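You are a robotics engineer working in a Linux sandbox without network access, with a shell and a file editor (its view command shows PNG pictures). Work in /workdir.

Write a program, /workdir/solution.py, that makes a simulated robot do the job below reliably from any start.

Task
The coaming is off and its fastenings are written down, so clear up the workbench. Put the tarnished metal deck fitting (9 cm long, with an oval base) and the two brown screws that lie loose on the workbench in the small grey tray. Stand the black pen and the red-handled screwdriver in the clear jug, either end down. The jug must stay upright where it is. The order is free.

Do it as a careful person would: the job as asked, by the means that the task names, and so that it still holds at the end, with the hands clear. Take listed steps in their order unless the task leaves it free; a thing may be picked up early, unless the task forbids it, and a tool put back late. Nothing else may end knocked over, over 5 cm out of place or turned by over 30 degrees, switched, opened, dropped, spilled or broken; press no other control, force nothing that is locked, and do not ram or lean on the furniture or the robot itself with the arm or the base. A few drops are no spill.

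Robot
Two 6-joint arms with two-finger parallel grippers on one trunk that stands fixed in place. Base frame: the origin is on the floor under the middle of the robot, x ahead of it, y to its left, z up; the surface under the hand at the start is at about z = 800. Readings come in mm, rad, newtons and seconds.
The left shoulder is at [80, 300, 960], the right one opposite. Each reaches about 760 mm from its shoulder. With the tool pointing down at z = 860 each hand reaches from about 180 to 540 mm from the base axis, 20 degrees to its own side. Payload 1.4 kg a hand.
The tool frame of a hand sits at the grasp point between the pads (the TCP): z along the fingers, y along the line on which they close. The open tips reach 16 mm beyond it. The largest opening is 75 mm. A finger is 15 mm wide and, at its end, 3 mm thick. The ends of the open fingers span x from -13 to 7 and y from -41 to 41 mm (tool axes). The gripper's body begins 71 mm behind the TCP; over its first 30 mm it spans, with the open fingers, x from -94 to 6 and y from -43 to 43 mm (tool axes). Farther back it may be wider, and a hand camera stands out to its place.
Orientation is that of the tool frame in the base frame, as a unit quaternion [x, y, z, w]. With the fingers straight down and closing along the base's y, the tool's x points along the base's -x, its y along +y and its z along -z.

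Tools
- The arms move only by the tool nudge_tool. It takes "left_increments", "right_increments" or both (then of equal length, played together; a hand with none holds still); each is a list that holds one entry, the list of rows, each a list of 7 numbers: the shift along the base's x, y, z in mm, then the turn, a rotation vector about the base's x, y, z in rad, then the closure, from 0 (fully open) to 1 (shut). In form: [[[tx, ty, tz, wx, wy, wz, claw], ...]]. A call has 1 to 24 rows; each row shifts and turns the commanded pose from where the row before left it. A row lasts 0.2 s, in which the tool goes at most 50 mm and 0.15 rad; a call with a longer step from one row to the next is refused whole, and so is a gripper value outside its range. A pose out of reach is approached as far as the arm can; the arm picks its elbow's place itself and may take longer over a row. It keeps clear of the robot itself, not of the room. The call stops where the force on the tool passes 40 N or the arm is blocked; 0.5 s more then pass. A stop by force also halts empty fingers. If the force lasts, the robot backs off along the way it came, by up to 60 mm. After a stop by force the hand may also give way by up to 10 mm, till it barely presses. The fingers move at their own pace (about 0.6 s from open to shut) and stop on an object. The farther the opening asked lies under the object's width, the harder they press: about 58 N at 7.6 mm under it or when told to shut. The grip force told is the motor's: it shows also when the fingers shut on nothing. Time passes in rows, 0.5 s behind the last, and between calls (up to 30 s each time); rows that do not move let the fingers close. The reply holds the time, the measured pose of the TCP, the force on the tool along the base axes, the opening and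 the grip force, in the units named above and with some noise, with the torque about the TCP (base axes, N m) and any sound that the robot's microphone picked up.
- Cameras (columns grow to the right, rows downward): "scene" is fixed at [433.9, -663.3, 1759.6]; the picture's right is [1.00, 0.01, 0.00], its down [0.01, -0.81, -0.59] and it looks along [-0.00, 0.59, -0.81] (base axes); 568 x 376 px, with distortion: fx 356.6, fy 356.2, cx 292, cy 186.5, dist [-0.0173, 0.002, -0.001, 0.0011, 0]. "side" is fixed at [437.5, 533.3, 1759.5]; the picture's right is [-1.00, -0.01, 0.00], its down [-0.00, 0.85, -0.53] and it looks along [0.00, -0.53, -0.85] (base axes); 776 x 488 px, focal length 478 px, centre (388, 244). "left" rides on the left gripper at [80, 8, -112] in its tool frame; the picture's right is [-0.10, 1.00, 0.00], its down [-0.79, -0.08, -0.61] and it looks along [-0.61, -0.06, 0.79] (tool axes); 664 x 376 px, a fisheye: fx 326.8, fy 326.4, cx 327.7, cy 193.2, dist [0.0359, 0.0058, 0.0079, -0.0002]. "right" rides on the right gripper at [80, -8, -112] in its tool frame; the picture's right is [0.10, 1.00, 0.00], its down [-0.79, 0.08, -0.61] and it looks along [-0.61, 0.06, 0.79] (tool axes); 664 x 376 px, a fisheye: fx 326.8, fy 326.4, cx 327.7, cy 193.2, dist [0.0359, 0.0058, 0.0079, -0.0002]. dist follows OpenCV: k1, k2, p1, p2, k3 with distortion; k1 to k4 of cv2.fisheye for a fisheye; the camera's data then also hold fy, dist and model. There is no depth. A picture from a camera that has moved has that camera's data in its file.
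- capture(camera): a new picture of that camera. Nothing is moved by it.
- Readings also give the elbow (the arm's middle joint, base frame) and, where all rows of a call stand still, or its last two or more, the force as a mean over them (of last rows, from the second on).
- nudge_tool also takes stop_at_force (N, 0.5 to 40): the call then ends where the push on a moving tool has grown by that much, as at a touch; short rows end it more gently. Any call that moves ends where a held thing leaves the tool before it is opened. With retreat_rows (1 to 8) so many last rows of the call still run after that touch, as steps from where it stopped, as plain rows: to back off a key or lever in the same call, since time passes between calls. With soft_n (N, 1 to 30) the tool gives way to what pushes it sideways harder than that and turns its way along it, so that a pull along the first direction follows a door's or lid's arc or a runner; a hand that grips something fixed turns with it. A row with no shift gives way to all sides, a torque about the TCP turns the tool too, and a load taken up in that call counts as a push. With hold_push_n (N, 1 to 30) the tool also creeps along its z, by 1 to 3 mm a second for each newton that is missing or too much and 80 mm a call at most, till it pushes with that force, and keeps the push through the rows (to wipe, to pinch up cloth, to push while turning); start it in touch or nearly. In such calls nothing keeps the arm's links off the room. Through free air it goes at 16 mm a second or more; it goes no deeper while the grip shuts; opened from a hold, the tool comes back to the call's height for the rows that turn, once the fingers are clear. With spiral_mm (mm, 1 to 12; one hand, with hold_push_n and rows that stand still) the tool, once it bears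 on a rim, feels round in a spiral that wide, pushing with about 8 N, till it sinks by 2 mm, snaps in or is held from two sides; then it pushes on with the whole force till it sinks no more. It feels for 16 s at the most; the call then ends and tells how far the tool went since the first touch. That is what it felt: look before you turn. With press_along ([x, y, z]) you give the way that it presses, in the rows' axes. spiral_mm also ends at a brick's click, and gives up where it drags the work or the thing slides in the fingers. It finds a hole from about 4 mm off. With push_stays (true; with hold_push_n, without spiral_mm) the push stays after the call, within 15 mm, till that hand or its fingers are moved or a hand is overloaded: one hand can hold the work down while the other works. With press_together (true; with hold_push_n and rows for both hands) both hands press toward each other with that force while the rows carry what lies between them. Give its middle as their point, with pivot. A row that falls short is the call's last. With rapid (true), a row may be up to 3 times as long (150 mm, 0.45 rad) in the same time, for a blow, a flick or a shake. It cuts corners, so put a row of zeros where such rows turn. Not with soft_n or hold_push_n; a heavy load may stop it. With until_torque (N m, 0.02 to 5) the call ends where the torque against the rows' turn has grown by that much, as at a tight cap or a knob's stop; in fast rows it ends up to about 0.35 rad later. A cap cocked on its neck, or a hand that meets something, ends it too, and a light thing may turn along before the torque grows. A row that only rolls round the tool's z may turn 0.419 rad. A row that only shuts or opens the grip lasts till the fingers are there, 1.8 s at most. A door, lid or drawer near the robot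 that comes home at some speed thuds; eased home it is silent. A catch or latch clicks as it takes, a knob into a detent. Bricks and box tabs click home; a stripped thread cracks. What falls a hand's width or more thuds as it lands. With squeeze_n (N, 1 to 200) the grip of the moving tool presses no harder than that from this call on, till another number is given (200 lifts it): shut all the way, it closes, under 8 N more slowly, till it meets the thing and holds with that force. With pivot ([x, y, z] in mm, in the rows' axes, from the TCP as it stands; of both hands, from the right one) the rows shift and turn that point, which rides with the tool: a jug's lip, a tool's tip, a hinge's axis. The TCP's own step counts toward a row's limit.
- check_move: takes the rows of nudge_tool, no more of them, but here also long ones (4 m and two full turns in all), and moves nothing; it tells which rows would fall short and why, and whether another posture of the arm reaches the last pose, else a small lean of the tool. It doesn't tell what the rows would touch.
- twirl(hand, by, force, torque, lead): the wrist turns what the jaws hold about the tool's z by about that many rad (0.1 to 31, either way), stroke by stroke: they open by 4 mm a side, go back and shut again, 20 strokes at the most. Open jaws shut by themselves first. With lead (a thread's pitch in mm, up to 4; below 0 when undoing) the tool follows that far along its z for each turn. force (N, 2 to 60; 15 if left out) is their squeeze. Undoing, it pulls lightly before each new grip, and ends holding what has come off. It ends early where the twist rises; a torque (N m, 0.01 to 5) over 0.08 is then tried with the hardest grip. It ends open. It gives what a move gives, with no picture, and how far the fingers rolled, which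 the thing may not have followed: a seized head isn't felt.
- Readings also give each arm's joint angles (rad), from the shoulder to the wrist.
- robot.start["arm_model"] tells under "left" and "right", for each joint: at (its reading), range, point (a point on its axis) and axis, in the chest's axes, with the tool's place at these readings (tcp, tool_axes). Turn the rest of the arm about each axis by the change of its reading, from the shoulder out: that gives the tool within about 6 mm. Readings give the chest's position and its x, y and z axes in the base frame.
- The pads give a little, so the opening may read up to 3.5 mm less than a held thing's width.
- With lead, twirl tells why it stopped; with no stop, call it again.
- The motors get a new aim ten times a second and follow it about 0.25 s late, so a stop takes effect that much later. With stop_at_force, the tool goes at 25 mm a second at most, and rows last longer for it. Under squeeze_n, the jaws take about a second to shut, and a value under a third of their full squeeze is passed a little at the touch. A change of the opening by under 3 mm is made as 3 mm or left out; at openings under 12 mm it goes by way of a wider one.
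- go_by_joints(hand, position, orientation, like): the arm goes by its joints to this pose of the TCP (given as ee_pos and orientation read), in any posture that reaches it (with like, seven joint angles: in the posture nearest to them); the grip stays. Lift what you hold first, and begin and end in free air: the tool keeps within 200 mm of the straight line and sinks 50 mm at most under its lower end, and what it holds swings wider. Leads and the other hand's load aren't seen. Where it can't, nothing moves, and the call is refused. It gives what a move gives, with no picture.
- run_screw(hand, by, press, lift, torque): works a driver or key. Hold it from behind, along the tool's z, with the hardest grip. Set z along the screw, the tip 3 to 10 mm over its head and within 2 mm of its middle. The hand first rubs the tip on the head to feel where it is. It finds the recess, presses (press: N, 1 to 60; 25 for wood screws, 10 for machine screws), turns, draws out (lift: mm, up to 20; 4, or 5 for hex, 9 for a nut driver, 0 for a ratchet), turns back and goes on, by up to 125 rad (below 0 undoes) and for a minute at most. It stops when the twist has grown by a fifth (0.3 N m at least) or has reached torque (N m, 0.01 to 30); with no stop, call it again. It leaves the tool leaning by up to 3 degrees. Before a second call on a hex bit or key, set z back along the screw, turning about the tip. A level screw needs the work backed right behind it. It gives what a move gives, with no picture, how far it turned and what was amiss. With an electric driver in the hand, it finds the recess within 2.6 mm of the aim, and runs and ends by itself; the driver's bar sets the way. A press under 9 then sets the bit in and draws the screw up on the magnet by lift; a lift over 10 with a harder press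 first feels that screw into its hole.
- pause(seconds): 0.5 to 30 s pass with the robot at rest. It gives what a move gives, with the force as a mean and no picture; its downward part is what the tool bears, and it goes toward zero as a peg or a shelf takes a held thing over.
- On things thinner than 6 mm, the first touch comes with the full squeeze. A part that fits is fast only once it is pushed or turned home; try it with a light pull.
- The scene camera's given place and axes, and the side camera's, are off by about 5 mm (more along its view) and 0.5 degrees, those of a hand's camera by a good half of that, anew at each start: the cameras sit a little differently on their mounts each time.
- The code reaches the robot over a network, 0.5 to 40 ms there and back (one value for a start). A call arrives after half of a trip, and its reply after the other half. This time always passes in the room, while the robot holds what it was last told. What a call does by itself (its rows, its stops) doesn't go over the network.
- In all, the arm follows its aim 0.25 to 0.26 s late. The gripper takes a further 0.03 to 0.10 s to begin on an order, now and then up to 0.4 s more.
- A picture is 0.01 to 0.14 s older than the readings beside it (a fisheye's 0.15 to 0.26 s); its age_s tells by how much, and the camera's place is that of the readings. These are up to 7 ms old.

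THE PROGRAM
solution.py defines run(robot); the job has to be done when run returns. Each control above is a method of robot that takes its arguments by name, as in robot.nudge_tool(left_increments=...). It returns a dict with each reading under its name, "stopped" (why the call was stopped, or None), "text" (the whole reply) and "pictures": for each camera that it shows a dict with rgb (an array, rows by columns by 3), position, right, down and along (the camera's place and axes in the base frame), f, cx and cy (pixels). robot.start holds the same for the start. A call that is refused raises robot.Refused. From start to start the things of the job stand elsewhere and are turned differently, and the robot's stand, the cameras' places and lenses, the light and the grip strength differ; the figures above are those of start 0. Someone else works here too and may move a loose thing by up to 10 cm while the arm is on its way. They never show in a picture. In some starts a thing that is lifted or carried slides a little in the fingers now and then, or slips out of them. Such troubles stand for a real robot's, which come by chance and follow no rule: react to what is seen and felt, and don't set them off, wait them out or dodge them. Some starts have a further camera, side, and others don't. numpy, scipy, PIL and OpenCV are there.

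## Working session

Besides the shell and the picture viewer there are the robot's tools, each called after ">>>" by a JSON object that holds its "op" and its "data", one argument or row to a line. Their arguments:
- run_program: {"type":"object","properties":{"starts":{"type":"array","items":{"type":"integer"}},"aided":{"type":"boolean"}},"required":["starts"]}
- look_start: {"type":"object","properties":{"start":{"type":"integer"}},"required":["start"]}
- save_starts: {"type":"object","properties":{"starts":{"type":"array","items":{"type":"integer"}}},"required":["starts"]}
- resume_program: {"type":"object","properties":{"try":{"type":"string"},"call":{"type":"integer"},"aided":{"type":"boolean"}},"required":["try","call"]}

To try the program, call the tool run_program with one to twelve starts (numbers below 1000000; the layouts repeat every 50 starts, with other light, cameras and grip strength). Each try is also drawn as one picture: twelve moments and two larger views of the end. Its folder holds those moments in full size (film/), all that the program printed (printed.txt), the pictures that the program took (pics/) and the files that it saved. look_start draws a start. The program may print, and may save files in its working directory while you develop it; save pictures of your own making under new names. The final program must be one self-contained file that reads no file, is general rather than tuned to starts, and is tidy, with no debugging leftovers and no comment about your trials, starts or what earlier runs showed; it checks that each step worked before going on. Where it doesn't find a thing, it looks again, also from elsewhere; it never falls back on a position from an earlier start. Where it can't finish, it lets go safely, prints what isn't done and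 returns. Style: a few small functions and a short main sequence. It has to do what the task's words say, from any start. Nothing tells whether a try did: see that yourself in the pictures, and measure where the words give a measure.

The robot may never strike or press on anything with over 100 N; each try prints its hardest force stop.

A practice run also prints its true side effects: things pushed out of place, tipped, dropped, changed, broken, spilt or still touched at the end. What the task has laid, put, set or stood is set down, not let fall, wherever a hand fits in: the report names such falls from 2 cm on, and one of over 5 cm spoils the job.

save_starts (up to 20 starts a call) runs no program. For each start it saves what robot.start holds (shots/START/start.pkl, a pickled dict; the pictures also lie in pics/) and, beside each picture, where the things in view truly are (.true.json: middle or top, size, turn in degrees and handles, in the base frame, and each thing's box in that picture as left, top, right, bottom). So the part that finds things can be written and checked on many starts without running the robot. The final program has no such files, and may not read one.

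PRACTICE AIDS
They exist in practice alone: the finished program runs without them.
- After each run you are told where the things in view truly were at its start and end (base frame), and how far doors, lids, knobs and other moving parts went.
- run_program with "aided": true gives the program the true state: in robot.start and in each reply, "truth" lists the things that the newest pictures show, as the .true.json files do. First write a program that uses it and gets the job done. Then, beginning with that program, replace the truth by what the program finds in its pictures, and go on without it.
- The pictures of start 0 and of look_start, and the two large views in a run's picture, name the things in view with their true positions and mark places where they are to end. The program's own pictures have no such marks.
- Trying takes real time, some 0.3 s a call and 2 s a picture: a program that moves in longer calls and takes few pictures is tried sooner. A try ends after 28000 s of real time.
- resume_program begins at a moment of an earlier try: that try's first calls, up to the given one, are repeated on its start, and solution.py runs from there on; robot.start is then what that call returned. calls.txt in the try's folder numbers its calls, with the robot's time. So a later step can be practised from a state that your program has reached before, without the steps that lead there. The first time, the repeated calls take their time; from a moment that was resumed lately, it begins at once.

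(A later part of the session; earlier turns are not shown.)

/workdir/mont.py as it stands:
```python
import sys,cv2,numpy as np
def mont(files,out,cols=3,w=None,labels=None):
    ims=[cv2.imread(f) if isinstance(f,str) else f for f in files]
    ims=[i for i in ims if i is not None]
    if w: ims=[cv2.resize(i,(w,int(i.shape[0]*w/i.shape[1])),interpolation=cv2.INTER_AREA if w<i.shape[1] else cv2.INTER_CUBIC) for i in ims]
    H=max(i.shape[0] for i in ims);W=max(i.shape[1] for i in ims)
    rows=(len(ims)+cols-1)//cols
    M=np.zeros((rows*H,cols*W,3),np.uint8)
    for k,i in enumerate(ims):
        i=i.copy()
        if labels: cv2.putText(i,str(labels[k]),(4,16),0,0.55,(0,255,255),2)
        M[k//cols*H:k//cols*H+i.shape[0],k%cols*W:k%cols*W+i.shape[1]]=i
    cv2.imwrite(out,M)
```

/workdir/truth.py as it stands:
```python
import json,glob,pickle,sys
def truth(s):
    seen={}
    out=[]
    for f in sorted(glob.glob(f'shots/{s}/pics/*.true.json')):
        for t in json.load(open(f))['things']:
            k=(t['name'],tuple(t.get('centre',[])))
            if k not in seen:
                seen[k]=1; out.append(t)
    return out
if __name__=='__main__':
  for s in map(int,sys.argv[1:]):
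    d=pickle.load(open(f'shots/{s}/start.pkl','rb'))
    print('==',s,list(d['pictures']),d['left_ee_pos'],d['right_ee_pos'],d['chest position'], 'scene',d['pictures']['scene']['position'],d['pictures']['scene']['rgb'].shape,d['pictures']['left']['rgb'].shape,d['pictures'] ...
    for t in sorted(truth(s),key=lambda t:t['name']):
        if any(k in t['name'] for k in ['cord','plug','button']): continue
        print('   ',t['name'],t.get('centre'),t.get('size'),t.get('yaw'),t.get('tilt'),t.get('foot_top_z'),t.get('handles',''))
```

View /workdir/v/a.png

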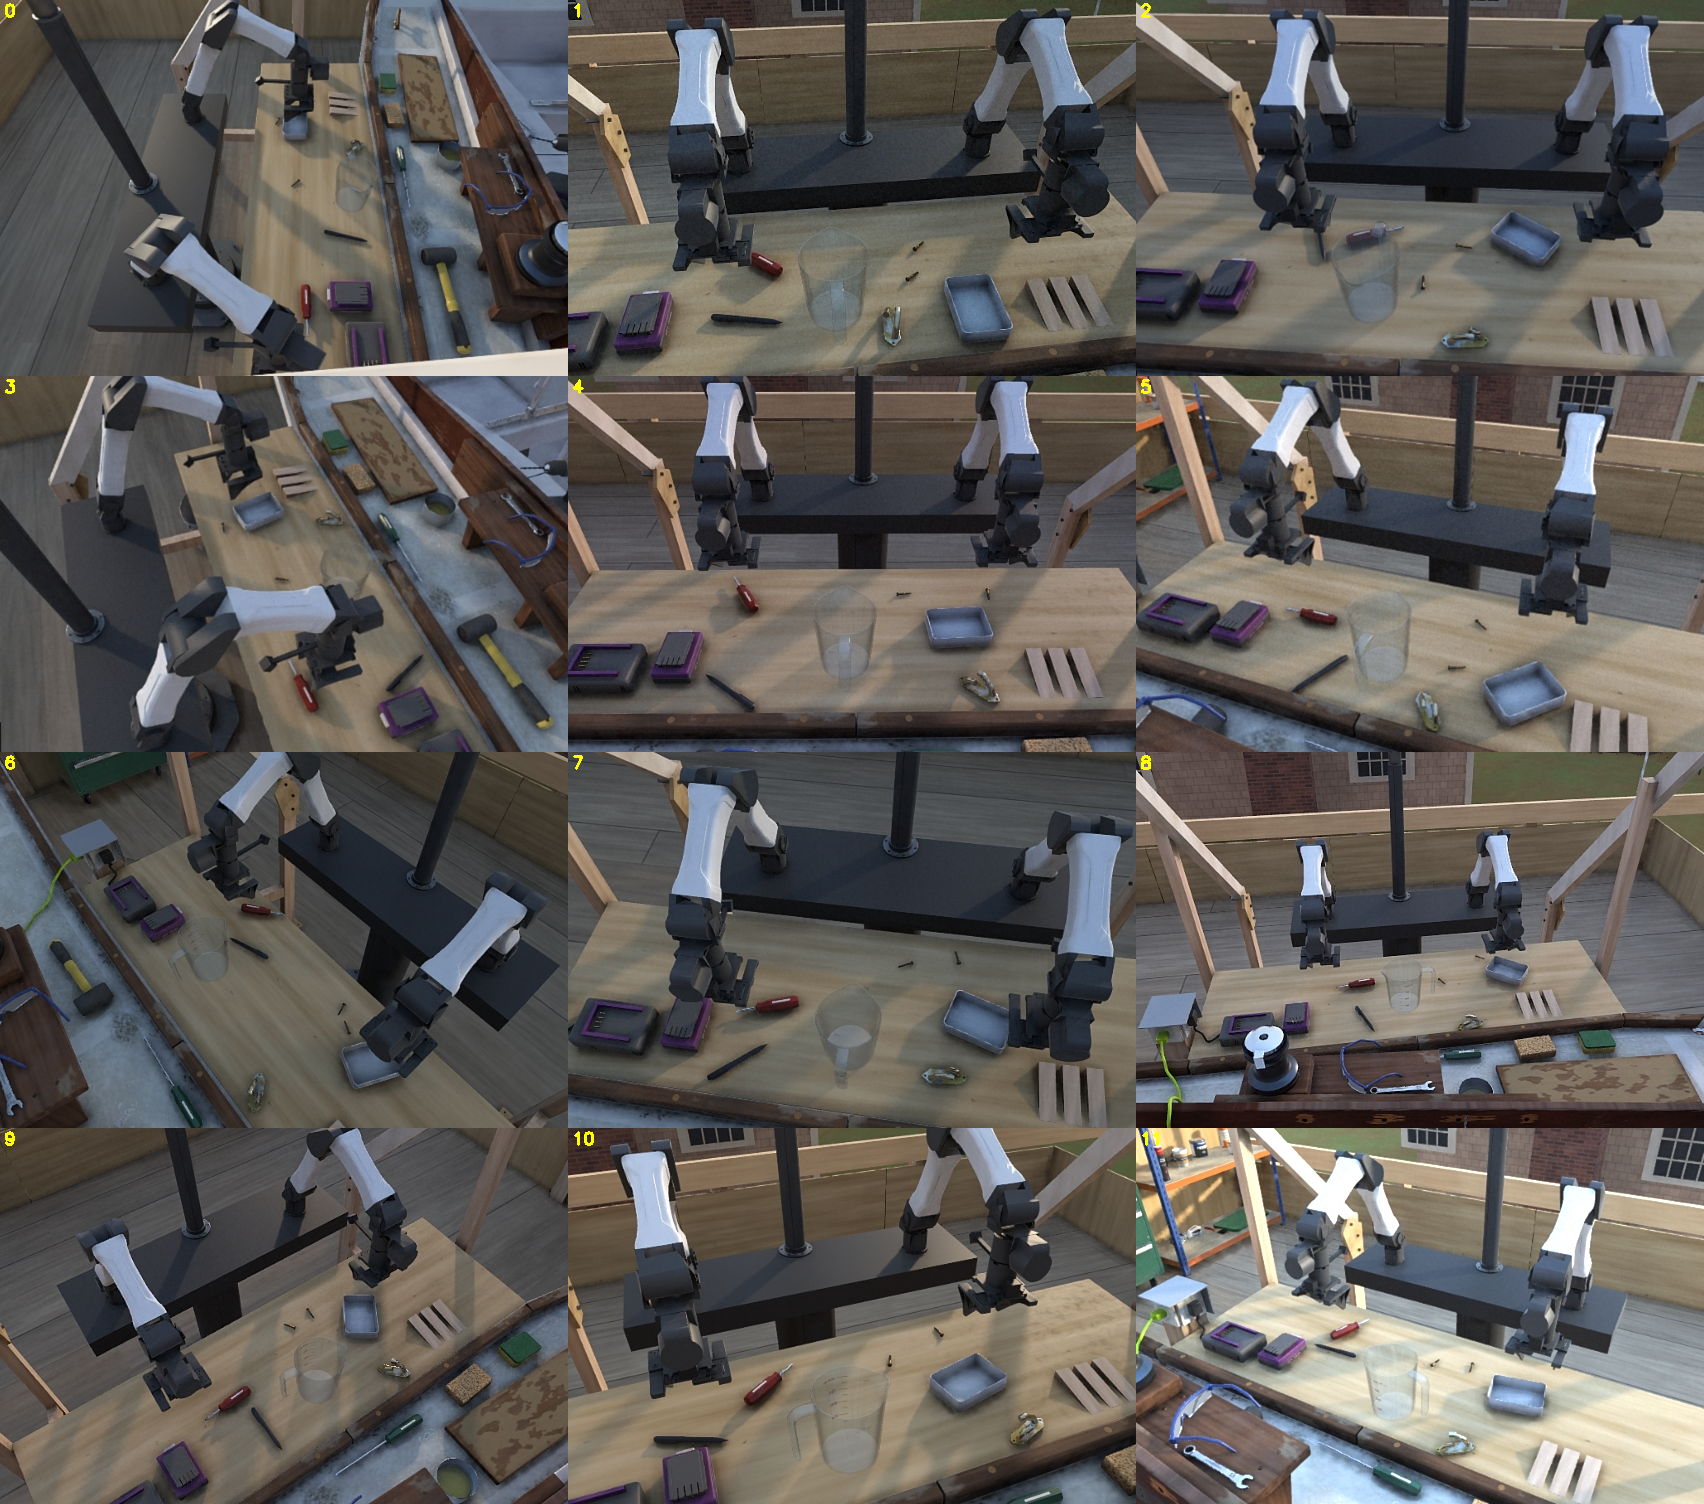

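View /workdir/v/b.png

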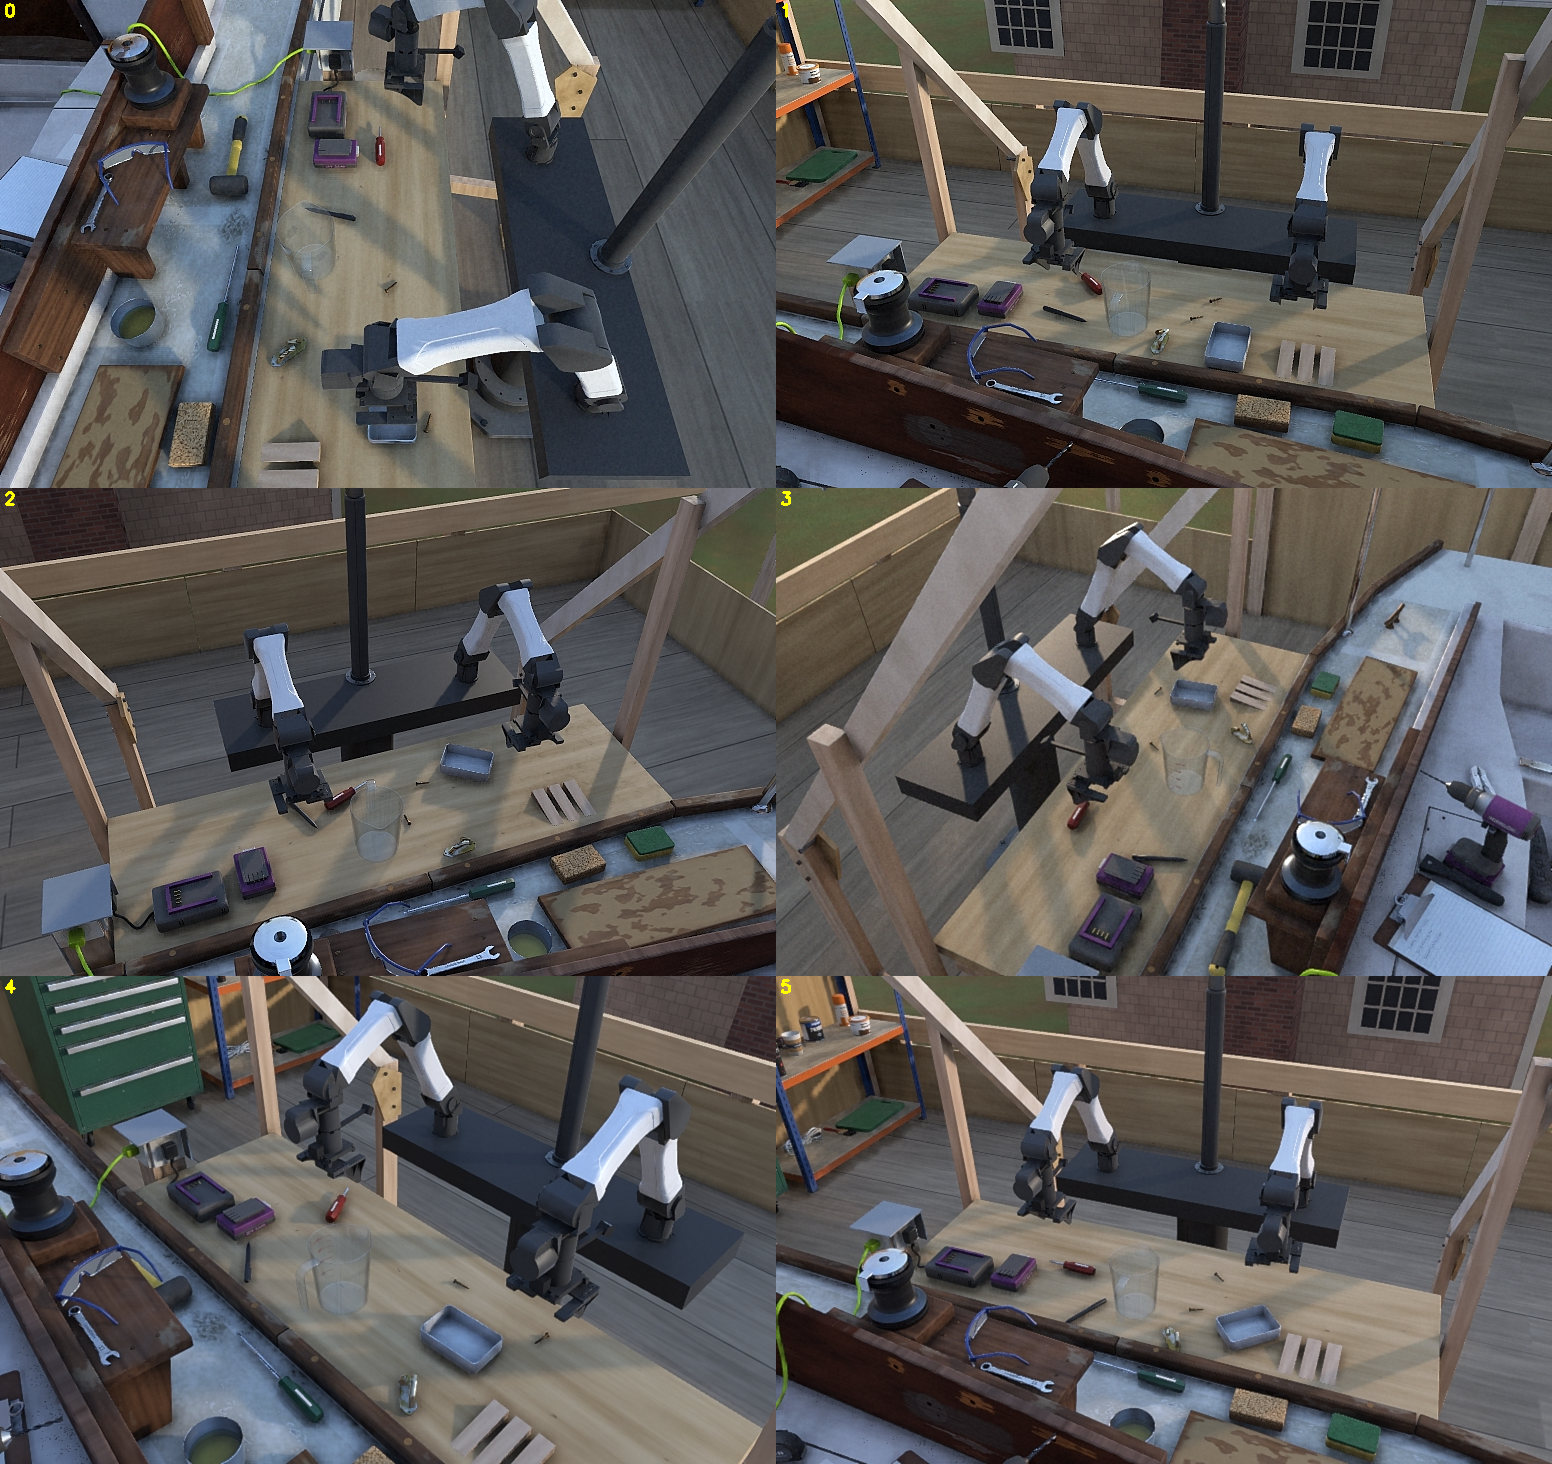

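```bash
cd /workdir; cat > stats.py <<'E'
from truth import *
import numpy as np,os
S=[s for s in range(50) if os.path.exists(f'shots/{s}')]
for s in S:
    T=truth(s); d=pickle.load(open(f'shots/{s}/start.pkl','rb'))
    g=lambda n:[t for t in T if t['name']==n]
    f=lambda n:' '.join('(%d,%d,%d)'%(t['centre'][0],t['centre'][1],t['yaw']) for t in g(n))
    w=g('battery pack')[0]['centre']
    print(s,'off',int(w[0]-580),int(w[1]+390),'jug',f('measuring jug'),'pen',f('black pen'),'drv',f('red screwdriver'),'tray',f('screw tray'),'fair',f('fairlead'),'scr',f('old bronze screw'),'L',np.round(d['left_ee_pos']).astype(int),'R',np.round(d['right_ee_pos']).astype(int))
print(set(t['name'] for s in S for t in truth(s)))
print(set((t['name'],tuple(t.get('size',[])),t.get('tilt')) for s in S for t in truth(s)))
E
python3 stats.py; python3 -c "
from mont import *
mont([f'shots/{s}/pics/000_{c}.png' for s in range(1,7) for c in ('left','right')],'v/a.png',3,labels=range(12))
"
```

```text
0 off 0 50 jug (609,-3,96) pen (584,-155,165) drv (463,-376,-88) tray (431,309,89) fair (644,199,-139) scr (432,45,44) (362,337,71) L [398 302 885] R [ 354 -506  886]
1 off -100 -50 jug (495,-100,0) pen (487,-263,-102) drv (337,-255,-131) tray (517,156,180) fair (529,-3,176) scr (414,60,-54) (330,92,-47) L [397 298 886] R [ 394 -300  885]
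2 off -50 -50 jug (526,-149,170) pen (382,-294,-159) drv (363,-170,112) tray (363,163,53) fair (617,30,94) scr (486,-55,2) (383,29,-97) L [398 300 885] R [ 397 -300  884]
3 off 0 -50 jug (595,-100,0) pen (628,-356,-160) drv (387,-297,95) tray (463,240,9) fair (654,137,153) scr (448,-6,154) (348,226,82) L [394 298 889] R [ 399 -300  885]
4 off 50 0 jug (645,-50,0) pen (704,-274,54) drv (433,-294,-149) tray (552,194,94) fair (704,210,-131) scr (429,89,-80) (434,291,173) L [398 300 885] R [ 399 -302  884]
5 off 0 50 jug (595,0,0) pen (645,-109,153) drv (503,-213,-91) tray (577,282,131) fair (663,121,37) scr (544,146,-65) (405,165,-126) L [399 300 886] R [ 398 -303  885]
6 off 50 0 jug (618,-182,5) pen (487,-167,108) drv (376,-241,127) tray (465,286,156) fair (712,164,43) scr (422,140,-161) (445,183,64) L [398 301 886] R [ 397 -298  884]
7 off -100 0 jug (495,-50,0) pen (542,-266,-49) drv (418,-237,-71) tray (394,206,-109) fair (518,143,95) scr (270,44,115) (233,159,15) L [399 300 885] R [ 397 -301  885]
8 off 0 0 jug (539,-31,89) pen (602,-178,-157) drv (438,-203,-84) tray (446,327,-127) fair (672,146,-78) scr (454,95,-150) (340,257,-122) L [398 301 885] R [ 398 -302  884]
9 off 0 0 jug (578,-17,-98) pen (604,-174,180) drv (496,-219,-85) tray (480,222,-35) fair (660,189,-137) scr (385,122,175) (386,47,30) L [397 302 885] R [ 398 -301  884]
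10 off 0 50 jug (596,-90,-86) pen (478,-331,-112) drv (388,-166,125) tray (529,194,103) fair (666,235,-72) scr (401,83,-24) (348,225,3) L [398 297 885] R [ 399 -303  884]
11 off 0 50 jug (613,40,80) pen (499,-229,94) drv (399,-242,159) tray (457,275,-79) fair (660,211,-55) scr (419,39,-9) (397,132,-169) L [395 302 893] R [ 397 -303  884]
12 off -50 -50 jug (574,-101,93) pen (576,-273,-45) drv (374,-186,165) tray (436,142,-166) fair (578,128,-100) scr (421,-74,4) (389,242,176) L [399 302 884] R [ 396 -301  884]
13 off -100 0 jug (495,-50,0) pen (568,-203,102) drv (311,-286,-124) tray (389,208,-76) fair (541,111,-123) scr (297,192,-123) (269,48,129) L [394 301 889] R [ 399 -300  884]
14 off -50 0 jug (554,-97,9) pen (501,-288,146) drv (410,-143,-111) tray (437,260,-75) fair (477,51,-117) scr (376,-26,18) (263,160,15) L [398 300 886] R [ 398 -297  884]
15 off -50 -50 jug (549,-64,-5) pen (569,-308,91) drv (403,-255,10) tray (462,162,132) fair (601,167,100) scr (366,-8,-114) (277,151,-104) L [398 299 886] R [ 397 -303  884]
16 off 0 -50 jug (595,-100,0) pen (621,-257,-137) drv (372,-141,160) tray (445,238,-95) fair (556,150,-73) scr (415,7,-67) (300,162,-42) L [396 301 886] R [ 397 -298  884]
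17 off 0 0 jug (595,-50,0) pen (518,-257,-133) drv (365,-174,164) tray (476,279,0) fair (651,104,43) scr (543,111,119) (300,116,-30) L [398 301 894] R [ 397 -302  883]
18 off -50 0 jug (545,-50,0) pen (474,-162,9) drv (572,-290,-23) tray (377,273,-176) fair (587,220,-159) scr (407,59,12) (501,213,180) L [400 300 886] R [ 398 -303  885]
19 off -50 -50 jug (462,-79,78) pen (557,-253,105) drv (433,-309,-129) tray (383,268,13) fair (581,57,80) scr (514,101,156) (389,127,-19) L [395 301 888] R [ 397 -300  885]
20 off 0 50 jug (623,19,106) pen (531,-237,-8) drv (528,-172,167) tray (475,361,-87) fair (628,180,-59) scr (433,195,122) (523,164,-128) L [399 299 886] R [ 394 -302  885]
21 off 0 50 jug (633,-54,81) pen (384,-166,155) drv (382,-302,-118) tray (591,280,-19) fair (503,75,2) scr (466,212,30) (399,116,168) L [396 298 885] R [ 398 -299  884]
22 off -50 0 jug (545,-50,0) pen (393,-381,-153) drv (284,-157,162) tray (496,244,7) fair (577,112,118) scr (398,-25,146) (316,50,28) L [397 300 886] R [ 399 -297  885]
23 off 0 -50 jug (595,-100,0) pen (635,-308,18) drv (357,-254,108) tray (633,200,7) fair (611,18,-32) scr (474,26,-21) (323,75,84) L [398 301 885] R [ 396 -302  884]
24 off 50 0 jug (558,-60,-166) pen (611,-208,-42) drv (402,-326,-100) tray (483,290,10) fair (671,120,-63) scr (432,121,171) (365,106,44) L [398 298 885] R [ 397 -302  884]
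25 off -100 50 jug (495,0,0) pen (354,-293,-105) drv (431,-181,-74) tray (407,245,79) fair (523,187,-67) scr (390,84,5) (301,161,-23) L [397 301 885] R [ 398 -301  884]
26 off -100 0 jug (539,-96,-93) pen (542,-244,-152) drv (389,-45,111) tray (398,264,-93) fair (550,85,117) scr (450,61,-108) (315,143,52) L [398 303 885] R [ 398 -303  884]
27 off -50 50 jug (545,0,0) pen (565,-97,-9) drv (437,-143,-89) tray (536,269,-17) fair (464,131,127) scr (353,215,78) (255,343,-49) L [398 301 885] R [ 394 -297  885]
28 off 0 0 jug (441,-103,150) pen (635,-136,79) drv (402,-368,-134) tray (467,192,18) fair (652,210,150) scr (430,79,-30) (327,292,17) L [397 300 885] R [ 396 -300  884]
29 off 50 0 jug (647,-162,98) pen (507,-388,-89) drv (496,-92,156) tray (485,320,58) fair (620,66,-124) scr (524,163,149) (365,206,-31) L [393 301 890] R [ 398 -300  885]
30 off 50 -100 jug (645,-150,0) pen (611,-380,51) drv (413,-343,-148) tray (517,233,-160) fair (564,39,-90) scr (650,87,139) (492,95,78) L [399 299 884] R [ 397 -297  884]
31 off -50 -50 jug (414,-143,73) pen (534,-303,85) drv (376,-401,-48) tray (416,242,7) fair (588,23,29) scr (427,1,3) (343,54,-49) L [397 300 886] R [ 398 -300  886]
32 off 0 0 jug (610,-174,-71) pen (467,-115,102) drv (337,-195,-146) tray (545,257,-176) fair (593,112,-51) scr (383,204,-78) (308,221,72) L [397 300 885] R [ 398 -300  884]
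33 off -50 50 jug (519,-32,-86) pen (566,-220,25) drv (378,-311,-106) tray (480,260,90) fair (594,276,132) scr (302,154,-21) (374,177,-132) L [398 300 897] R [ 397 -298  884]
34 off 0 -50 jug (595,-100,0) pen (625,-315,-143) drv (362,-103,129) tray (468,247,60) fair (652,148,36) scr (396,28,121) (404,139,145) L [397 301 886] R [ 394 -300  885]
35 off 0 0 jug (595,-50,0) pen (631,-215,-152) drv (362,-340,-172) tray (474,329,165) fair (624,247,136) scr (422,2,-61) (406,45,165) L [398 300 885] R [ 398 -301  884]
36 off -50 50 jug (545,0,0) pen (571,-194,132) drv (414,-189,-116) tray (411,279,159) fair (622,164,61) scr (389,46,12) (457,163,121) L [396 301 885] R [ 399 -302  885]
37 off -100 0 jug (451,-39,9) pen (543,-244,-44) drv (423,-231,-71) tray (332,184,-97) fair (522,152,112) scr (363,72,147) (290,324,-15) L [399 298 886] R [ 398 -303  884]
38 off -50 0 jug (545,-50,0) pen (543,-203,-150) drv (396,-193,115) tray (523,231,101) fair (616,81,141) scr (411,111,-66) (389,276,45) L [398 300 885] R [ 398 -302  884]
39 off 0 50 jug (595,0,0) pen (549,-196,-80) drv (384,-315,-157) tray (496,247,-97) fair (644,204,174) scr (347,157,-38) (404,324,94) L [398 303 885] R [ 396 -303  884]
{'fairlead', 'battery charger cord', 'forward toe rail', 'wooden wedge', 'battery charger plug', 'measuring jug', 'battery pack', 'black pen', 'spare pack release button', 'aft toe rail', 'old bronze screw', 'screw tray', 'sanding block', 'red screwdriver', 'battery charger'}
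{('aft toe rail', (641.0, 32.0, 38.0), 0), ('battery charger plug', (36.0, 40.0, 43.0), 90), ('forward toe rail', (642.0, 32.0, 38.0), 0), ('sanding block', (110.0, 62.0, 30.0), 0), ('battery charger cord', (), None), ('spare pack release button', (), None), ('wooden wedge', (110.0, 32.0, 18.0), 0), ('measuring jug', (173.0, 120.0, 145.0), 0), ('screw tray', (130.0, 90.0, 32.0), 0), ('battery charger', (150.0, 100.0, 49.0), 0), ('black pen', (132.0, 14.0, 11.0), 0), ('battery pack', (114.0, 76.0, 44.0), 180), ('red screwdriver', (133.0, 26.0, 26.0), 0), ('fairlead', (86.0, 35.0, 47.0), 3), ('old bronze screw', (37.0, 10.0, 10.0), 0)}
```

View /workdir/v/a.png

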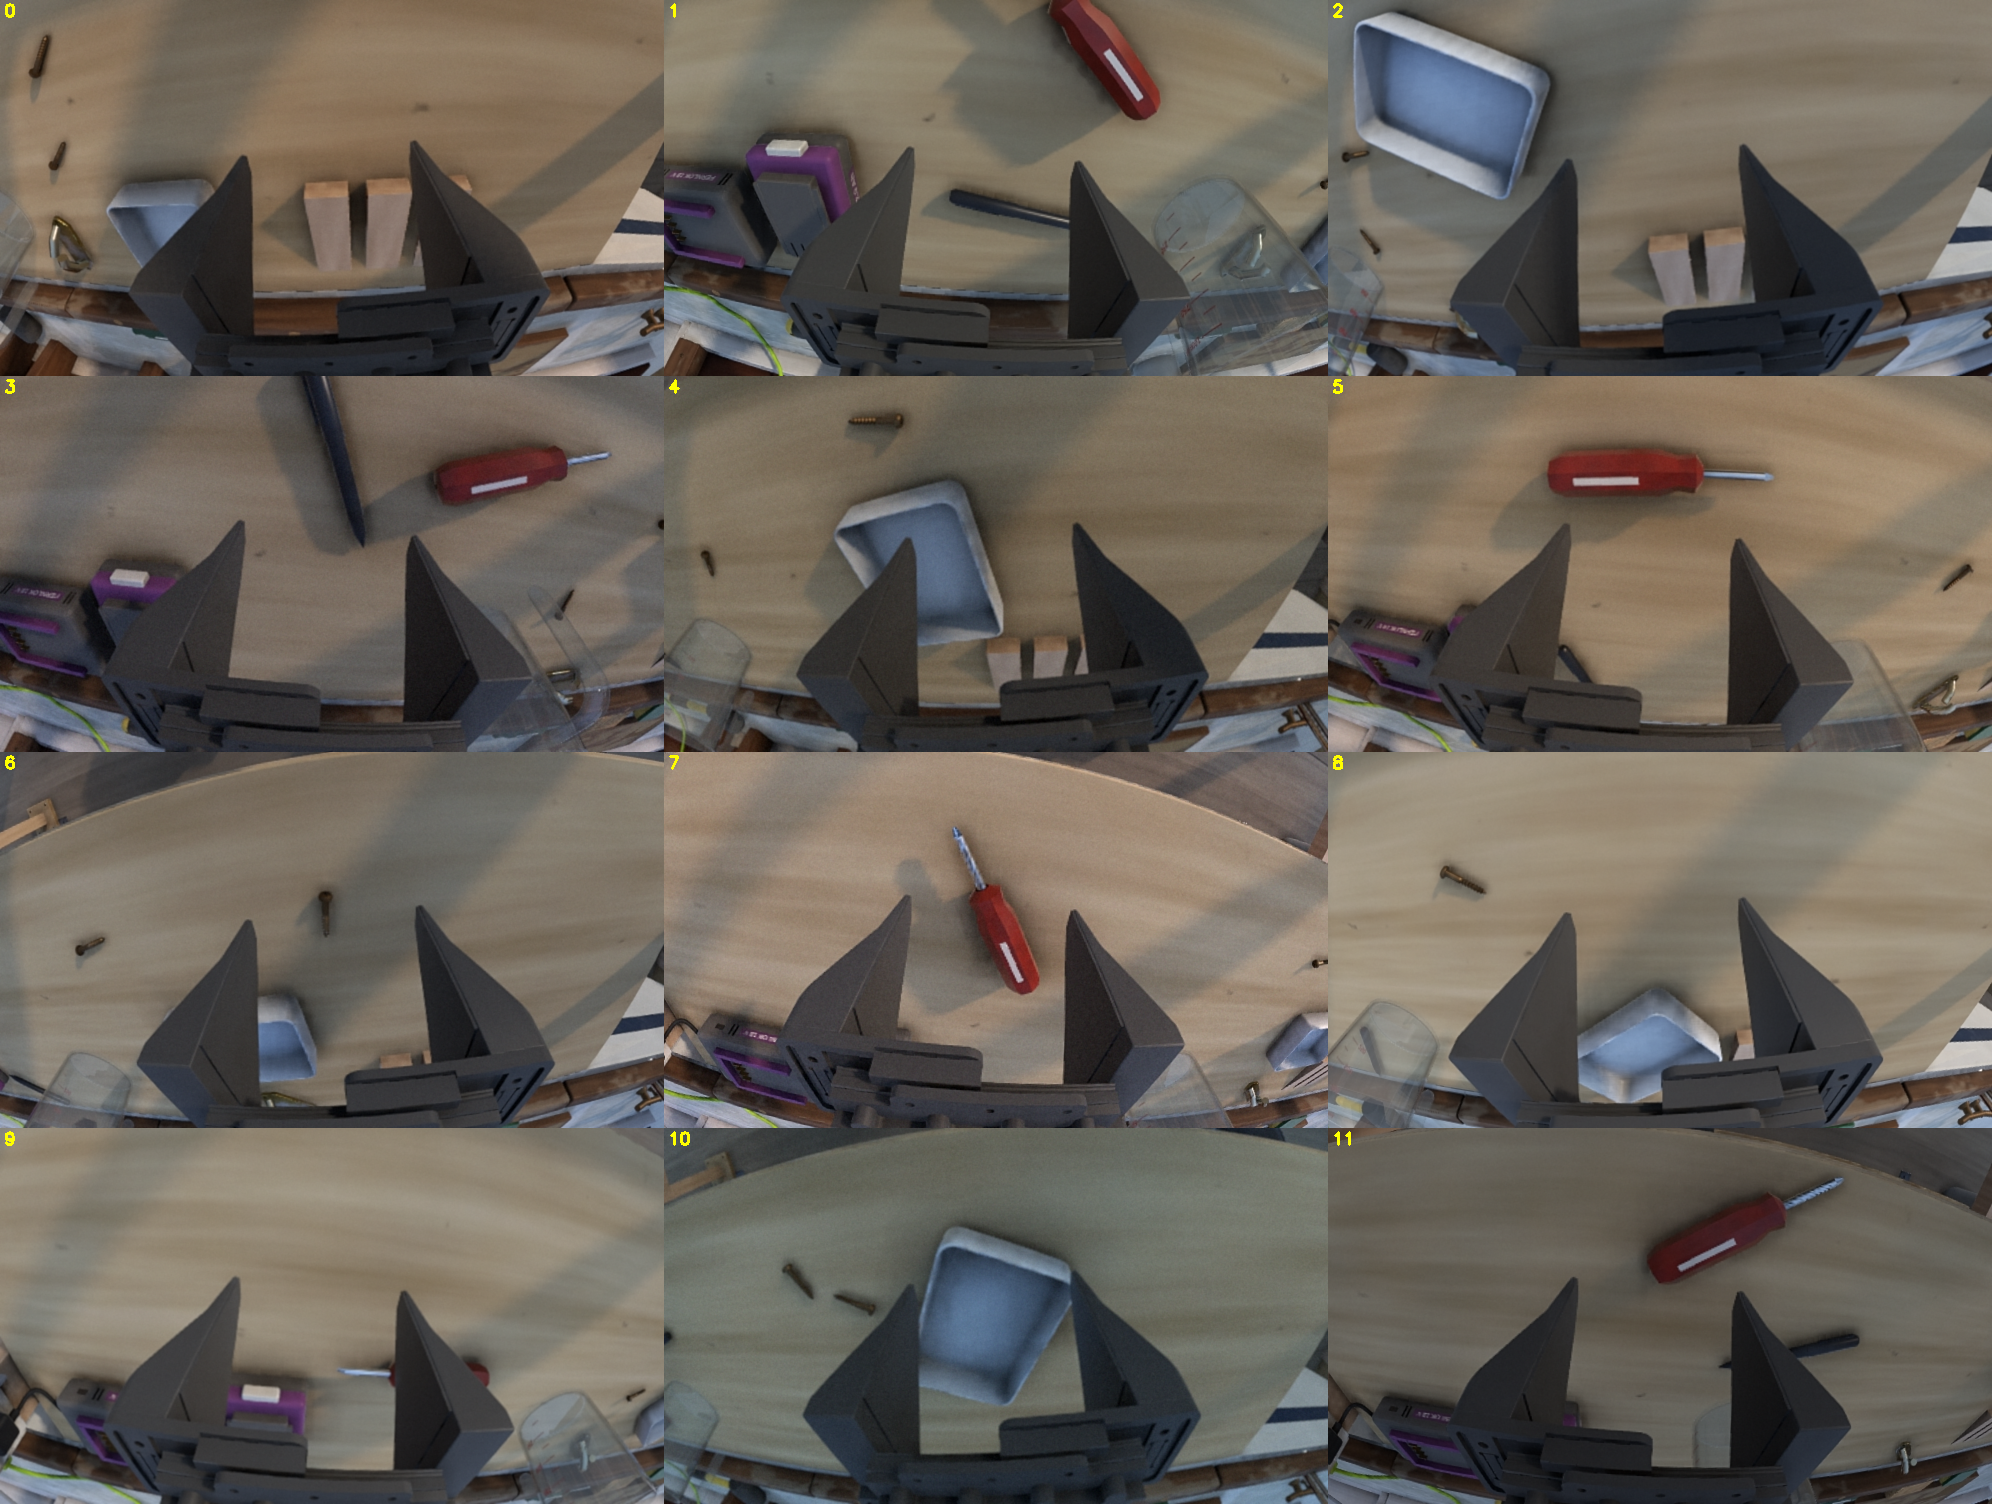

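```bash
cd /workdir
cat > solution.py <<'E'
import numpy as np, pickle, time
from scipy.spatial.transform import Rotation as Rot
def run(robot):
    log=[]
    def rec(tag,r):
        log.append((tag,{k:v for k,v in r.items()}))
        print(tag,list(r.keys()),list(r.get('pictures',{}).keys()))
        print(r['text'][:1500])
    print([m for m in dir(robot) if not m.startswith('_')])
    rec('start',robot.start)
    r=robot.nudge_tool(left_increments=[[[0,0,30,0,0,0,0]]*5],right_increments=[[[0,0,30,0,0,0,0]]*5]); rec('up',r)
    r=robot.check_move(left_increments=[[[400,0,0,0,0,0,0]]]); rec('check',r)
    r=robot.pause(seconds=0.5); rec('pause',r)
    r=robot.capture(camera='left'); rec('cap',r)
    # right hand shown side-on to the left camera
    R0=Rot.from_quat([0,1,0,0])
    r=robot.go_by_joints(hand='right',position=[400,-100,1050],orientation=list(R0.as_quat())); rec('gbj',r)
    Rl=Rot.from_euler('z',-90,degrees=True)*Rot.from_euler('y',-50,degrees=True)*R0
    r=robot.go_by_joints(hand='left',position=[400,130,1080],orientation=list(Rl.as_quat())); rec('gbj',r)
    for c in ['left','right','scene','side']:
        r=robot.capture(camera=c); rec('cap',r)
    pickle.dump(log,open('log.pkl','wb'))
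E
```

```text
(no output)
```

>>> {"op": "run_program", "data": {
  "starts": [4],
  "aided": true
}}

```text
start 4: the program crashed; ended at 3 s after 5 calls; force stops 0; side effects: none; picture: runs/003_start4/film.png
truly, at the start (base frame, mm): red screwdriver middle [433.0, -294.0, 813.0], turned -149.0 degrees; measuring jug middle [645.0, -50.0, 872.0], turned 0.0 degrees; black pen middle [704.0, -274.0, 806.0], turned 54.0 degrees; old bronze screw middle [429.0, 89.0, 805.0], turned -80.0 degrees; screw tray middle [552.0, 194.0, 816.0], turned 94.0 degrees; old bronze screw middle [434.0, 291.0, 805.0], turned 173.0 degrees; fairlead middle [704.0, 210.0, 820.0], turned -131.0 degrees; spare pack release button middle [573.0, -390.0, 825.0], slid to -0.0 (shut 0.0, open 4.0); battery pack middle [630.0, -390.0, 822.0], turned 180.0 degrees; wooden wedge middle [670.0, 340.0, 809.0], turned -180.0 degrees; wooden wedge middle [670.0, 386.0, 809.0], turned -180.0 degrees; wooden wedge middle [670.0, 432.0, 809.0], turned -180.0 degrees; battery charger middle [660.0, -535.0, 824.0], turned 90.0 degrees; aft toe rail middle [788.0, 293.0, 819.0], turned 90.0 degrees; forward toe rail middle [788.0, -352.0, 819.0], turned 90.0 degrees; battery charger cord middle [658.0, -657.0, 811.0]
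truly, at the end (base frame, mm): red screwdriver middle [433.0, -294.0, 813.0], turned -149.0 degrees; measuring jug middle [645.0, -50.0, 872.0], turned 0.0 degrees; black pen middle [704.0, -274.0, 806.0], turned 54.0 degrees; old bronze screw middle [429.0, 89.0, 805.0], turned -80.0 degrees; screw tray middle [552.0, 194.0, 816.0], turned 94.0 degrees; old bronze screw middle [434.0, 291.0, 805.0], turned 173.0 degrees; fairlead middle [704.0, 210.0, 820.0], turned -131.0 degrees; spare pack release button middle [573.0, -390.0, 825.0], slid to -0.0 (shut 0.0, open 4.0); battery pack middle [630.0, -390.0, 822.0], turned 180.0 degrees; wooden wedge middle [670.0, 340.0, 809.0], turned -180.0 degrees; wooden wedge middle [670.0, 386.0, 809.0], turned -180.0 degrees; wooden wedge middle [670.0, 432.0, 809.0], turned -180.0 degrees; battery charger middle [660.0, -535.0, 824.0], turned 90.0 degrees; forward toe rail middle [788.0, -352.0, 819.0], turned 90.0 degrees; aft toe rail middle [788.0, 293.0, 819.0], turned 90.0 degrees
truly, parts that move: spare pack release button slides from 0 (shut) to 4 (open) mm: -0 at the start, -0 to -0 on the way, -0 at the end
ow 5: joint 4 at its end (1 is at the shoulder); short by 24.0 mm and 0.0 rad)
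left joints allow a turn about the tool's z of: [2.094, -2.094]
right joints allow a turn about the tool's z of: [2.094, -2.094]
chest position: [-0.1, 0.0, 960.0]
chest axes: [[1.0, 0.0, 0.0], [0.0, 1.0, 0.0], [0.0, 0.0, 1.0]]
check ['stopped', 'text', 'left hand would fall short', 'truth', 'pictures'] []
left hand would fall short: row 1 (row 1: joint 4 at its end (1 is at the shoulder); short by 395.0 mm and 0.0 rad; no clear posture reaches the last pose from here)
pause ['stopped', 'text', 'time_s', 'left_ee_pos', 'left_orientation', 'left_ft_force', 'left_mean force', 'left_wrist_torque', 'left_gripper_width', 'left_grip_force', 'left_joint angles', 'left_elbow', 'right_ee_pos', 'right_orientation', 'right_ft_force', 'right_mean force', 'right_wrist_torque', 'right_gripper_width', 'right_grip_force', 'right_joint angles', 'right_elbow', 'chest position', 'chest axes', 'truth', 'pictures'] []
time_s: 2.7
left_ee_pos: [397.1, 299.3, 1011.1]
left_orientation: [0.004, 1.0, 0.003, 0.007]
left_ft_force: [-5.3, 0.7, -2.5]
left_mean force: [-4.78, -0.06, -2.44]
left_wrist_torque: [0.0, -0.04, 0.04]
left_gripper_width: 75.0
left_grip_force: 0.1
left_joint angles: [0.005, 0.435, 0.0, 1.166, 1.527, 1.578, -0.003]
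left_elbow: [191.2, 298.9, 1198.9]
right_ee_pos: [400.6, -301.6, 1012.8]
right_orientation: [-0.001, 1.0, -0.003, 0.018]
right_ft_force: [-4.8, 0.9, -3.8]
right_mean force: [-5.4, -0.23, -2.56]
right_wrist_torque: [-0.01, -0.07, 0.04]
right_gripper_width: 75.0
right_grip_force: 0.0
right_joint angles: [0.0, 0.428, 0.0, 1.166, 1.511, 1.578, -0.002]
right_elbow: [189.9, -300.0, 1200.0]
chest position: [-0.1, 0.0, 960.0]
chest axes: [[1.0, 0.0, 0.0], [0.0, 1.0, 0.0], [0.0, 0.0, 1.0]]
cap ['stopped', 'text', 'taken', 'truth', 'pictures'] ['left']
taken
Traceback (most recent call last):
  File "solution.py", line 17, in run
    r=robot.go_by_joints(hand='right',position=[400,-100,1050],orientation=list(R0.as_quat())); rec('gbj',r)
Refused: it found no way there; nothing moved
```

```bash
cd /workdir; ls -R runs/003_start4 | head -40; cat runs/003_start4/calls.txt; head -c 5000 runs/003_start4/printed.txt
```

```text
runs/003_start4:
calls.txt
film
film.png
pics
printed.txt
solution.py

runs/003_start4/film:
00_0s.png
01_0s.png
02_0s.png
03_0s.png
04_0s.png
05_0s.png
06_3s.png
07_3s.png
08_3s.png
09_3s.png
10_3s.png
11_3s.png

runs/003_start4/pics:
000_left.json
000_left.png
000_right.json
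000_right.png
000_scene.json
000_scene.png
000_side.json
000_side.png
004_left.json
004_left.png
1 1.6 s nudge_tool
2 1.6 s check_move
3 2.7 s pause
4 2.7 s capture
['Refused', 'start']
start ['stopped', 'text', 'time_s', 'left_ee_pos', 'left_orientation', 'left_ft_force', 'left_wrist_torque', 'left_gripper_width', 'left_grip_force', 'left_joint angles', 'left_elbow', 'right_ee_pos', 'right_orientation', 'right_ft_force', 'right_wrist_torque', 'right_gripper_width', 'right_grip_force', 'right_joint angles', 'right_elbow', 'chest position', 'chest axes', 'truth', 'pictures', 'arm_model'] ['scene', 'right', 'left', 'side']
time_s: 0.0
left_ee_pos: [397.5, 299.6, 885.0]
left_orientation: [0.004, 1.0, 0.003, 0.002]
left_ft_force: [-0.2, 0.3, -0.1]
left_wrist_torque: [0.01, 0.0, 0.01]
left_gripper_width: 75.0
left_grip_force: 0.1
left_joint angles: [0.005, 0.466, 0.0, 1.627, 1.045, 1.578, -0.003]
left_elbow: [199.0, 298.9, 1196.1]
right_ee_pos: [398.8, -301.5, 884.4]
right_orientation: [-0.001, 1.0, -0.003, 0.003]
right_ft_force: [-0.9, -0.7, -0.2]
right_wrist_torque: [-0.03, -0.02, 0.0]
right_gripper_width: 75.0
right_grip_force: 0.1
right_joint angles: [-0.002, 0.468, 0.0, 1.627, 1.04, 1.578, -0.003]
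right_elbow: [198.9, -300.1, 1196.1]
chest position: [-0.1, 0.0, 960.0]
chest axes: [[1.0, 0.0, 0.0], [0.0, 1.0, 0.0], [0.0, 0.0, 1.0]]
up ['stopped', 'text', 'time_s', 'left_ee_pos', 'left_orientation', 'left_ft_force', 'left_wrist_torque', 'left_gripper_width', 'left_grip_force', 'left_joint angles', 'left_elbow', 'left hand out of reach, approached as far as the arm can', 'right_ee_pos', 'right_orientation', 'right_ft_force', 'right_wrist_torque', 'right_gripper_width', 'right_grip_force', 'right_joint angles', 'right_elbow', 'right hand out of reach, approached as far as the arm can', "left joints allow a turn about the tool's z of", "right joints allow a turn about the tool's z of", 'chest position', 'chest axes', 'truth', 'pictures'] []
time_s: 1.6
left_ee_pos: [397.0, 299.1, 1011.0]
left_orientation: [0.005, 1.0, 0.004, 0.006]
left_ft_force: [-8.1, -0.5, -4.3]
left_wrist_torque: [0.0, -0.08, 0.03]
left_gripper_width: 75.0
left_grip_force: 0.0
left_joint angles: [0.007, 0.436, 0.0, 1.166, 1.527, 1.578, -0.003]
left_elbow: [191.2, 298.9, 1198.9]
left hand out of reach, approached as far as the arm can: row 5 (row 5: joint 4 at its end (1 is at the shoulder); short by 27.0 mm and 0.0 rad)
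right_ee_pos: [400.5, -301.6, 1012.8]
right_orientation: [-0.001, 1.0, -0.003, 0.018]
right_ft_force: [-6.0, 0.3, -2.1]
right_wrist_torque: [0.04, -0.12, 0.01]
right_gripper_width: 75.0
right_grip_force: 0.1
right_joint angles: [0.0, 0.428, 0.0, 1.166, 1.511, 1.578, -0.002]
right_elbow: [189.9, -300.0, 1200.0]
right hand out of reach, approached as far as the arm can: row 5 (row 5: joint 4 at its end (1 is at the shoulder); short by 24.0 mm and 0.0 rad)
left joints allow a turn about the tool's z of: [2.094, -2.094]
right joints allow a turn about the tool's z of: [2.094, -2.094]
chest position: [-0.1, 0.0, 960.0]
chest axes: [[1.0, 0.0, 0.0], [0.0, 1.0, 0.0], [0.0, 0.0, 1.0]]
check ['stopped', 'text', 'left hand would fall short', 'truth', 'pictures'] []
left hand would fall short: row 1 (row 1: joint 4 at its end (1 is at the shoulder); short by 395.0 mm and 0.0 rad; no clear posture reaches the last pose from here)
pause ['stopped', 'text', 'time_s', 'left_ee_pos', 'left_orientation', 'left_ft_force', 'left_mean force', 'left_wrist_torque', 'left_gripper_width', 'left_grip_force', 'left_joint angles', 'left_elbow', 'right_ee_pos', 'right_orientation', 'right_ft_force', 'right_mean force', 'right_wrist_torque', 'right_gripper_width', 'right_grip_force', 'right_joint angles', 'right_elbow', 'chest position', 'chest axes', 'truth', 'pictures'] []
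time_s: 2.7
left_ee_pos: [397.1, 299.3, 1011.1]
left_orientation: [0.004, 1.0, 0.003, 0.007]
left_ft_force: [-5.3, 0.7, -2.5]
left_mean force: [-4.78, -0.06, -2.44]
left_wrist_torque: [0.0, -0.04, 0.04]
left_gripper_width: 75.0
left_grip_force: 0.1
left_joint angles: [0.005, 0.435, 0.0, 1.166, 1.527, 1.578, -0.003]
left_elbow: [191.2, 298.9, 1198.9]
right_ee_pos: [400.6, -301.6, 1012.8]
right_orientation: [-0.001, 1.0, -0.003, 0.018]
right_ft_force: [-4.8, 0.9, -3.8]
right_mean force: [-5.4, -0.23, -2.56]
right_wrist_torque: [-0.01, -0.07, 0.04]
right_gripper_width: 75.0
right_grip_force: 0.0
right_joint angles: [0.0, 0.428, 0.0, 1.166, 1.511, 1.578, -0.002]
right_elbow: [189.9, -300.0, 1200.0]
chest position: [-0.1, 0.0, 960.0]
chest axes: [[1.0, 0.0, 0.0], [0.0, 1.0, 0.0], [0.0, 0.0, 1.0]]
cap ['stopped', 'text', 'taken', 'truth', 'pictures'] ['left']
taken
Traceback (most recent call last):
  File "solution.py", line 17, in run
    r=robot.go_by_joints(hand='right',position=[400,-100,1050],orientation=list(R0.as_quat())); rec('gbj',r)
```

```bash
cd /workdir; cat > kin.py <<'E'
import numpy as np
from scipy.spatial.transform import Rotation as Rot
SIDE={'left':1,'right':-1}
UPPER,FORE,FORE_BEND,WRIST=264.0,252.2,0.2402,74.0
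HAND=np.array([44.0,0.0,166.4])
LO=np.array([-2.4,-1.53,0.035,-1.535,-1.535,-2.059]);HI=np.array([2.4,2.059,3.054,1.535,1.535,2.059])
def rx(a): return Rot.from_rotvec([a,0,0]).as_matrix()
def ry(a): return Rot.from_rotvec([0,a,0]).as_matrix()
def rz(a): return Rot.from_rotvec([0,0,a]).as_matrix()
def fk(hand,q):
    pitch=q[1]+q[2]+q[3]
    R=rz(q[0])@ry(pitch)@rx(q[4])@rz(q[5])
    ang=np.array([q[1],q[1]+q[2]-FORE_BEND,pitch]);L=np.array([UPPER,FORE,WRIST])
    w=np.array([60,300*SIDE[hand],960])+rz(q[0])@np.array([20+L@np.sin(ang),0,L@np.cos(ang)])
    return w+R@HAND,R
def ik(hand,p,R):
    w=p-R@HAND-np.array([60,300*SIDE[hand],960])
    yaw=np.arctan2(w[1],w[0])
    M=rz(-yaw)@R
    pitch=np.arctan2(M[0,2],M[2,2])%(2*np.pi)
    swing=-np.arcsin(np.clip(M[1,2],-1,1))
    roll=np.arctan2(M[1,0],M[1,1])
    r=np.hypot(w[0],w[1])-20-WRIST*np.sin(pitch);h=w[2]-WRIST*np.cos(pitch)
    c=(r*r+h*h-UPPER**2-FORE**2)/(2*UPPER*FORE)
    if abs(c)>=1: return None
    bend=np.arccos(c)
    sh=np.arctan2(r,h)-np.arctan2(FORE*np.sin(bend),UPPER+FORE*np.cos(bend))
    el=bend+FORE_BEND
    return np.array([yaw,sh,el,pitch-sh-el,swing,roll])
def read_q(hand,j):
    s=SIDE[hand]
    return np.array([-s*j[0],j[1],j[3],j[4],-s*(j[5]-np.pi/2),-s*j[6]])
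def ok(q,m=0.05): return q is not None and np.all(q>LO+m) and np.all(q<HI-m)
def tool(yaw,tilt=0,lean=0):
    "yaw: heading of tool -x; tilt>0: fingers point along heading; lean about tool x"
    return rz(yaw)@ry(np.pi-tilt)@rx(lean)
E
python3 - <<'E'
from kin import *
import pickle
for s in range(0,6):
  d=pickle.load(open(f'shots/{s}/start.pkl','rb'))
  for h in SIDE:
    q=read_q(h,d[h+'_joint angles']);p,R=fk(h,q);Rr=Rot.from_quat(d[h+'_orientation']).as_matrix()
    c=d['pictures'][h]
    print(h,np.round(p-d[h+'_ee_pos'],1),np.round(Rot.from_matrix(R@Rr.T).as_rotvec(),4),np.round(ik(h,np.array(d[h+'_ee_pos']),Rr)-q,3),np.round(Rr.T@(c['position']-d[h+'_ee_pos']),1),np.round(Rr.T@c['along'],3))
E
```

```text
left [ 0.  -0.3 -0.2] [-0.0008  0.0004  0.002 ] [ 0.    -0.001  0.     0.    -0.001  0.002] [  79.8    7.7 -111.5] [-0.609 -0.06   0.791]
right [ 0.   0.  -0.1] [ 0.0001 -0.0008  0.001 ] [ 0.     0.001 -0.001  0.001  0.     0.001] [  80.    -8.3 -111.7] [-0.61   0.059  0.79 ]
left [ 0.1  0.2 -0.2] [-0.0008  0.0004  0.003 ] [-0.001 -0.001  0.     0.    -0.001  0.002] [  79.8    7.6 -111.1] [-0.608 -0.059  0.792]
right [ 0.1  0.  -0.2] [ 0.0008  0.0004 -0.001 ] [ 0.    -0.001  0.001  0.     0.001 -0.001] [  80.5   -7.8 -111.8] [-0.608  0.061  0.792]
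left [-0.1  0.  -0.2] [-0.0008  0.0004  0.    ] [-0.    -0.    -0.     0.    -0.001 -0.   ] [  80.1    8.2 -111.5] [-0.61  -0.061  0.79 ]
right [-0.  -0.1 -0.2] [-0.0012 -0.0006 -0.    ] [-0.     0.    -0.001  0.002 -0.001 -0.   ] [  79.7   -8.1 -111.8] [-0.611  0.059  0.789]
left [-0.4  0.5 -0.5] [0.0012 0.0024 0.    ] [-0.001 -0.001 -0.001 -0.     0.001 -0.001] [  79.8    8.1 -111.2] [-0.608 -0.059  0.791]
right [-0.  -0.4  0.2] [ 0.0008 -0.0006 -0.    ] [ 0.001  0.001 -0.    -0.     0.001  0.001] [  80.    -8.4 -112. ] [-0.609  0.061  0.791]
left [0.2 0.  0.1] [0.0012 0.0004 0.    ] [ 0.    -0.001  0.002 -0.001  0.001  0.   ] [  79.7    7.5 -111.7] [-0.608 -0.06   0.792]
right [-0.  -0.5 -0.1] [-0.0012 -0.0006 -0.001 ] [ 0.001  0.    -0.001  0.001 -0.001 -0.   ] [  80.3   -7.5 -111.9] [-0.61   0.058  0.79 ]
left [ 0.3  0.4 -0.2] [-0.0007 -0.0006 -0.    ] [-0.001 -0.001  0.001  0.001 -0.001 -0.001] [  79.9    8.1 -111.4] [-0.608 -0.062  0.791]
right [ 0.6 -0.3  0.2] [-0.0012 -0.0015 -0.    ] [ 0.    -0.001  0.002  0.    -0.001  0.   ] [  80.    -7.4 -111.8] [-0.608  0.059  0.792]
```

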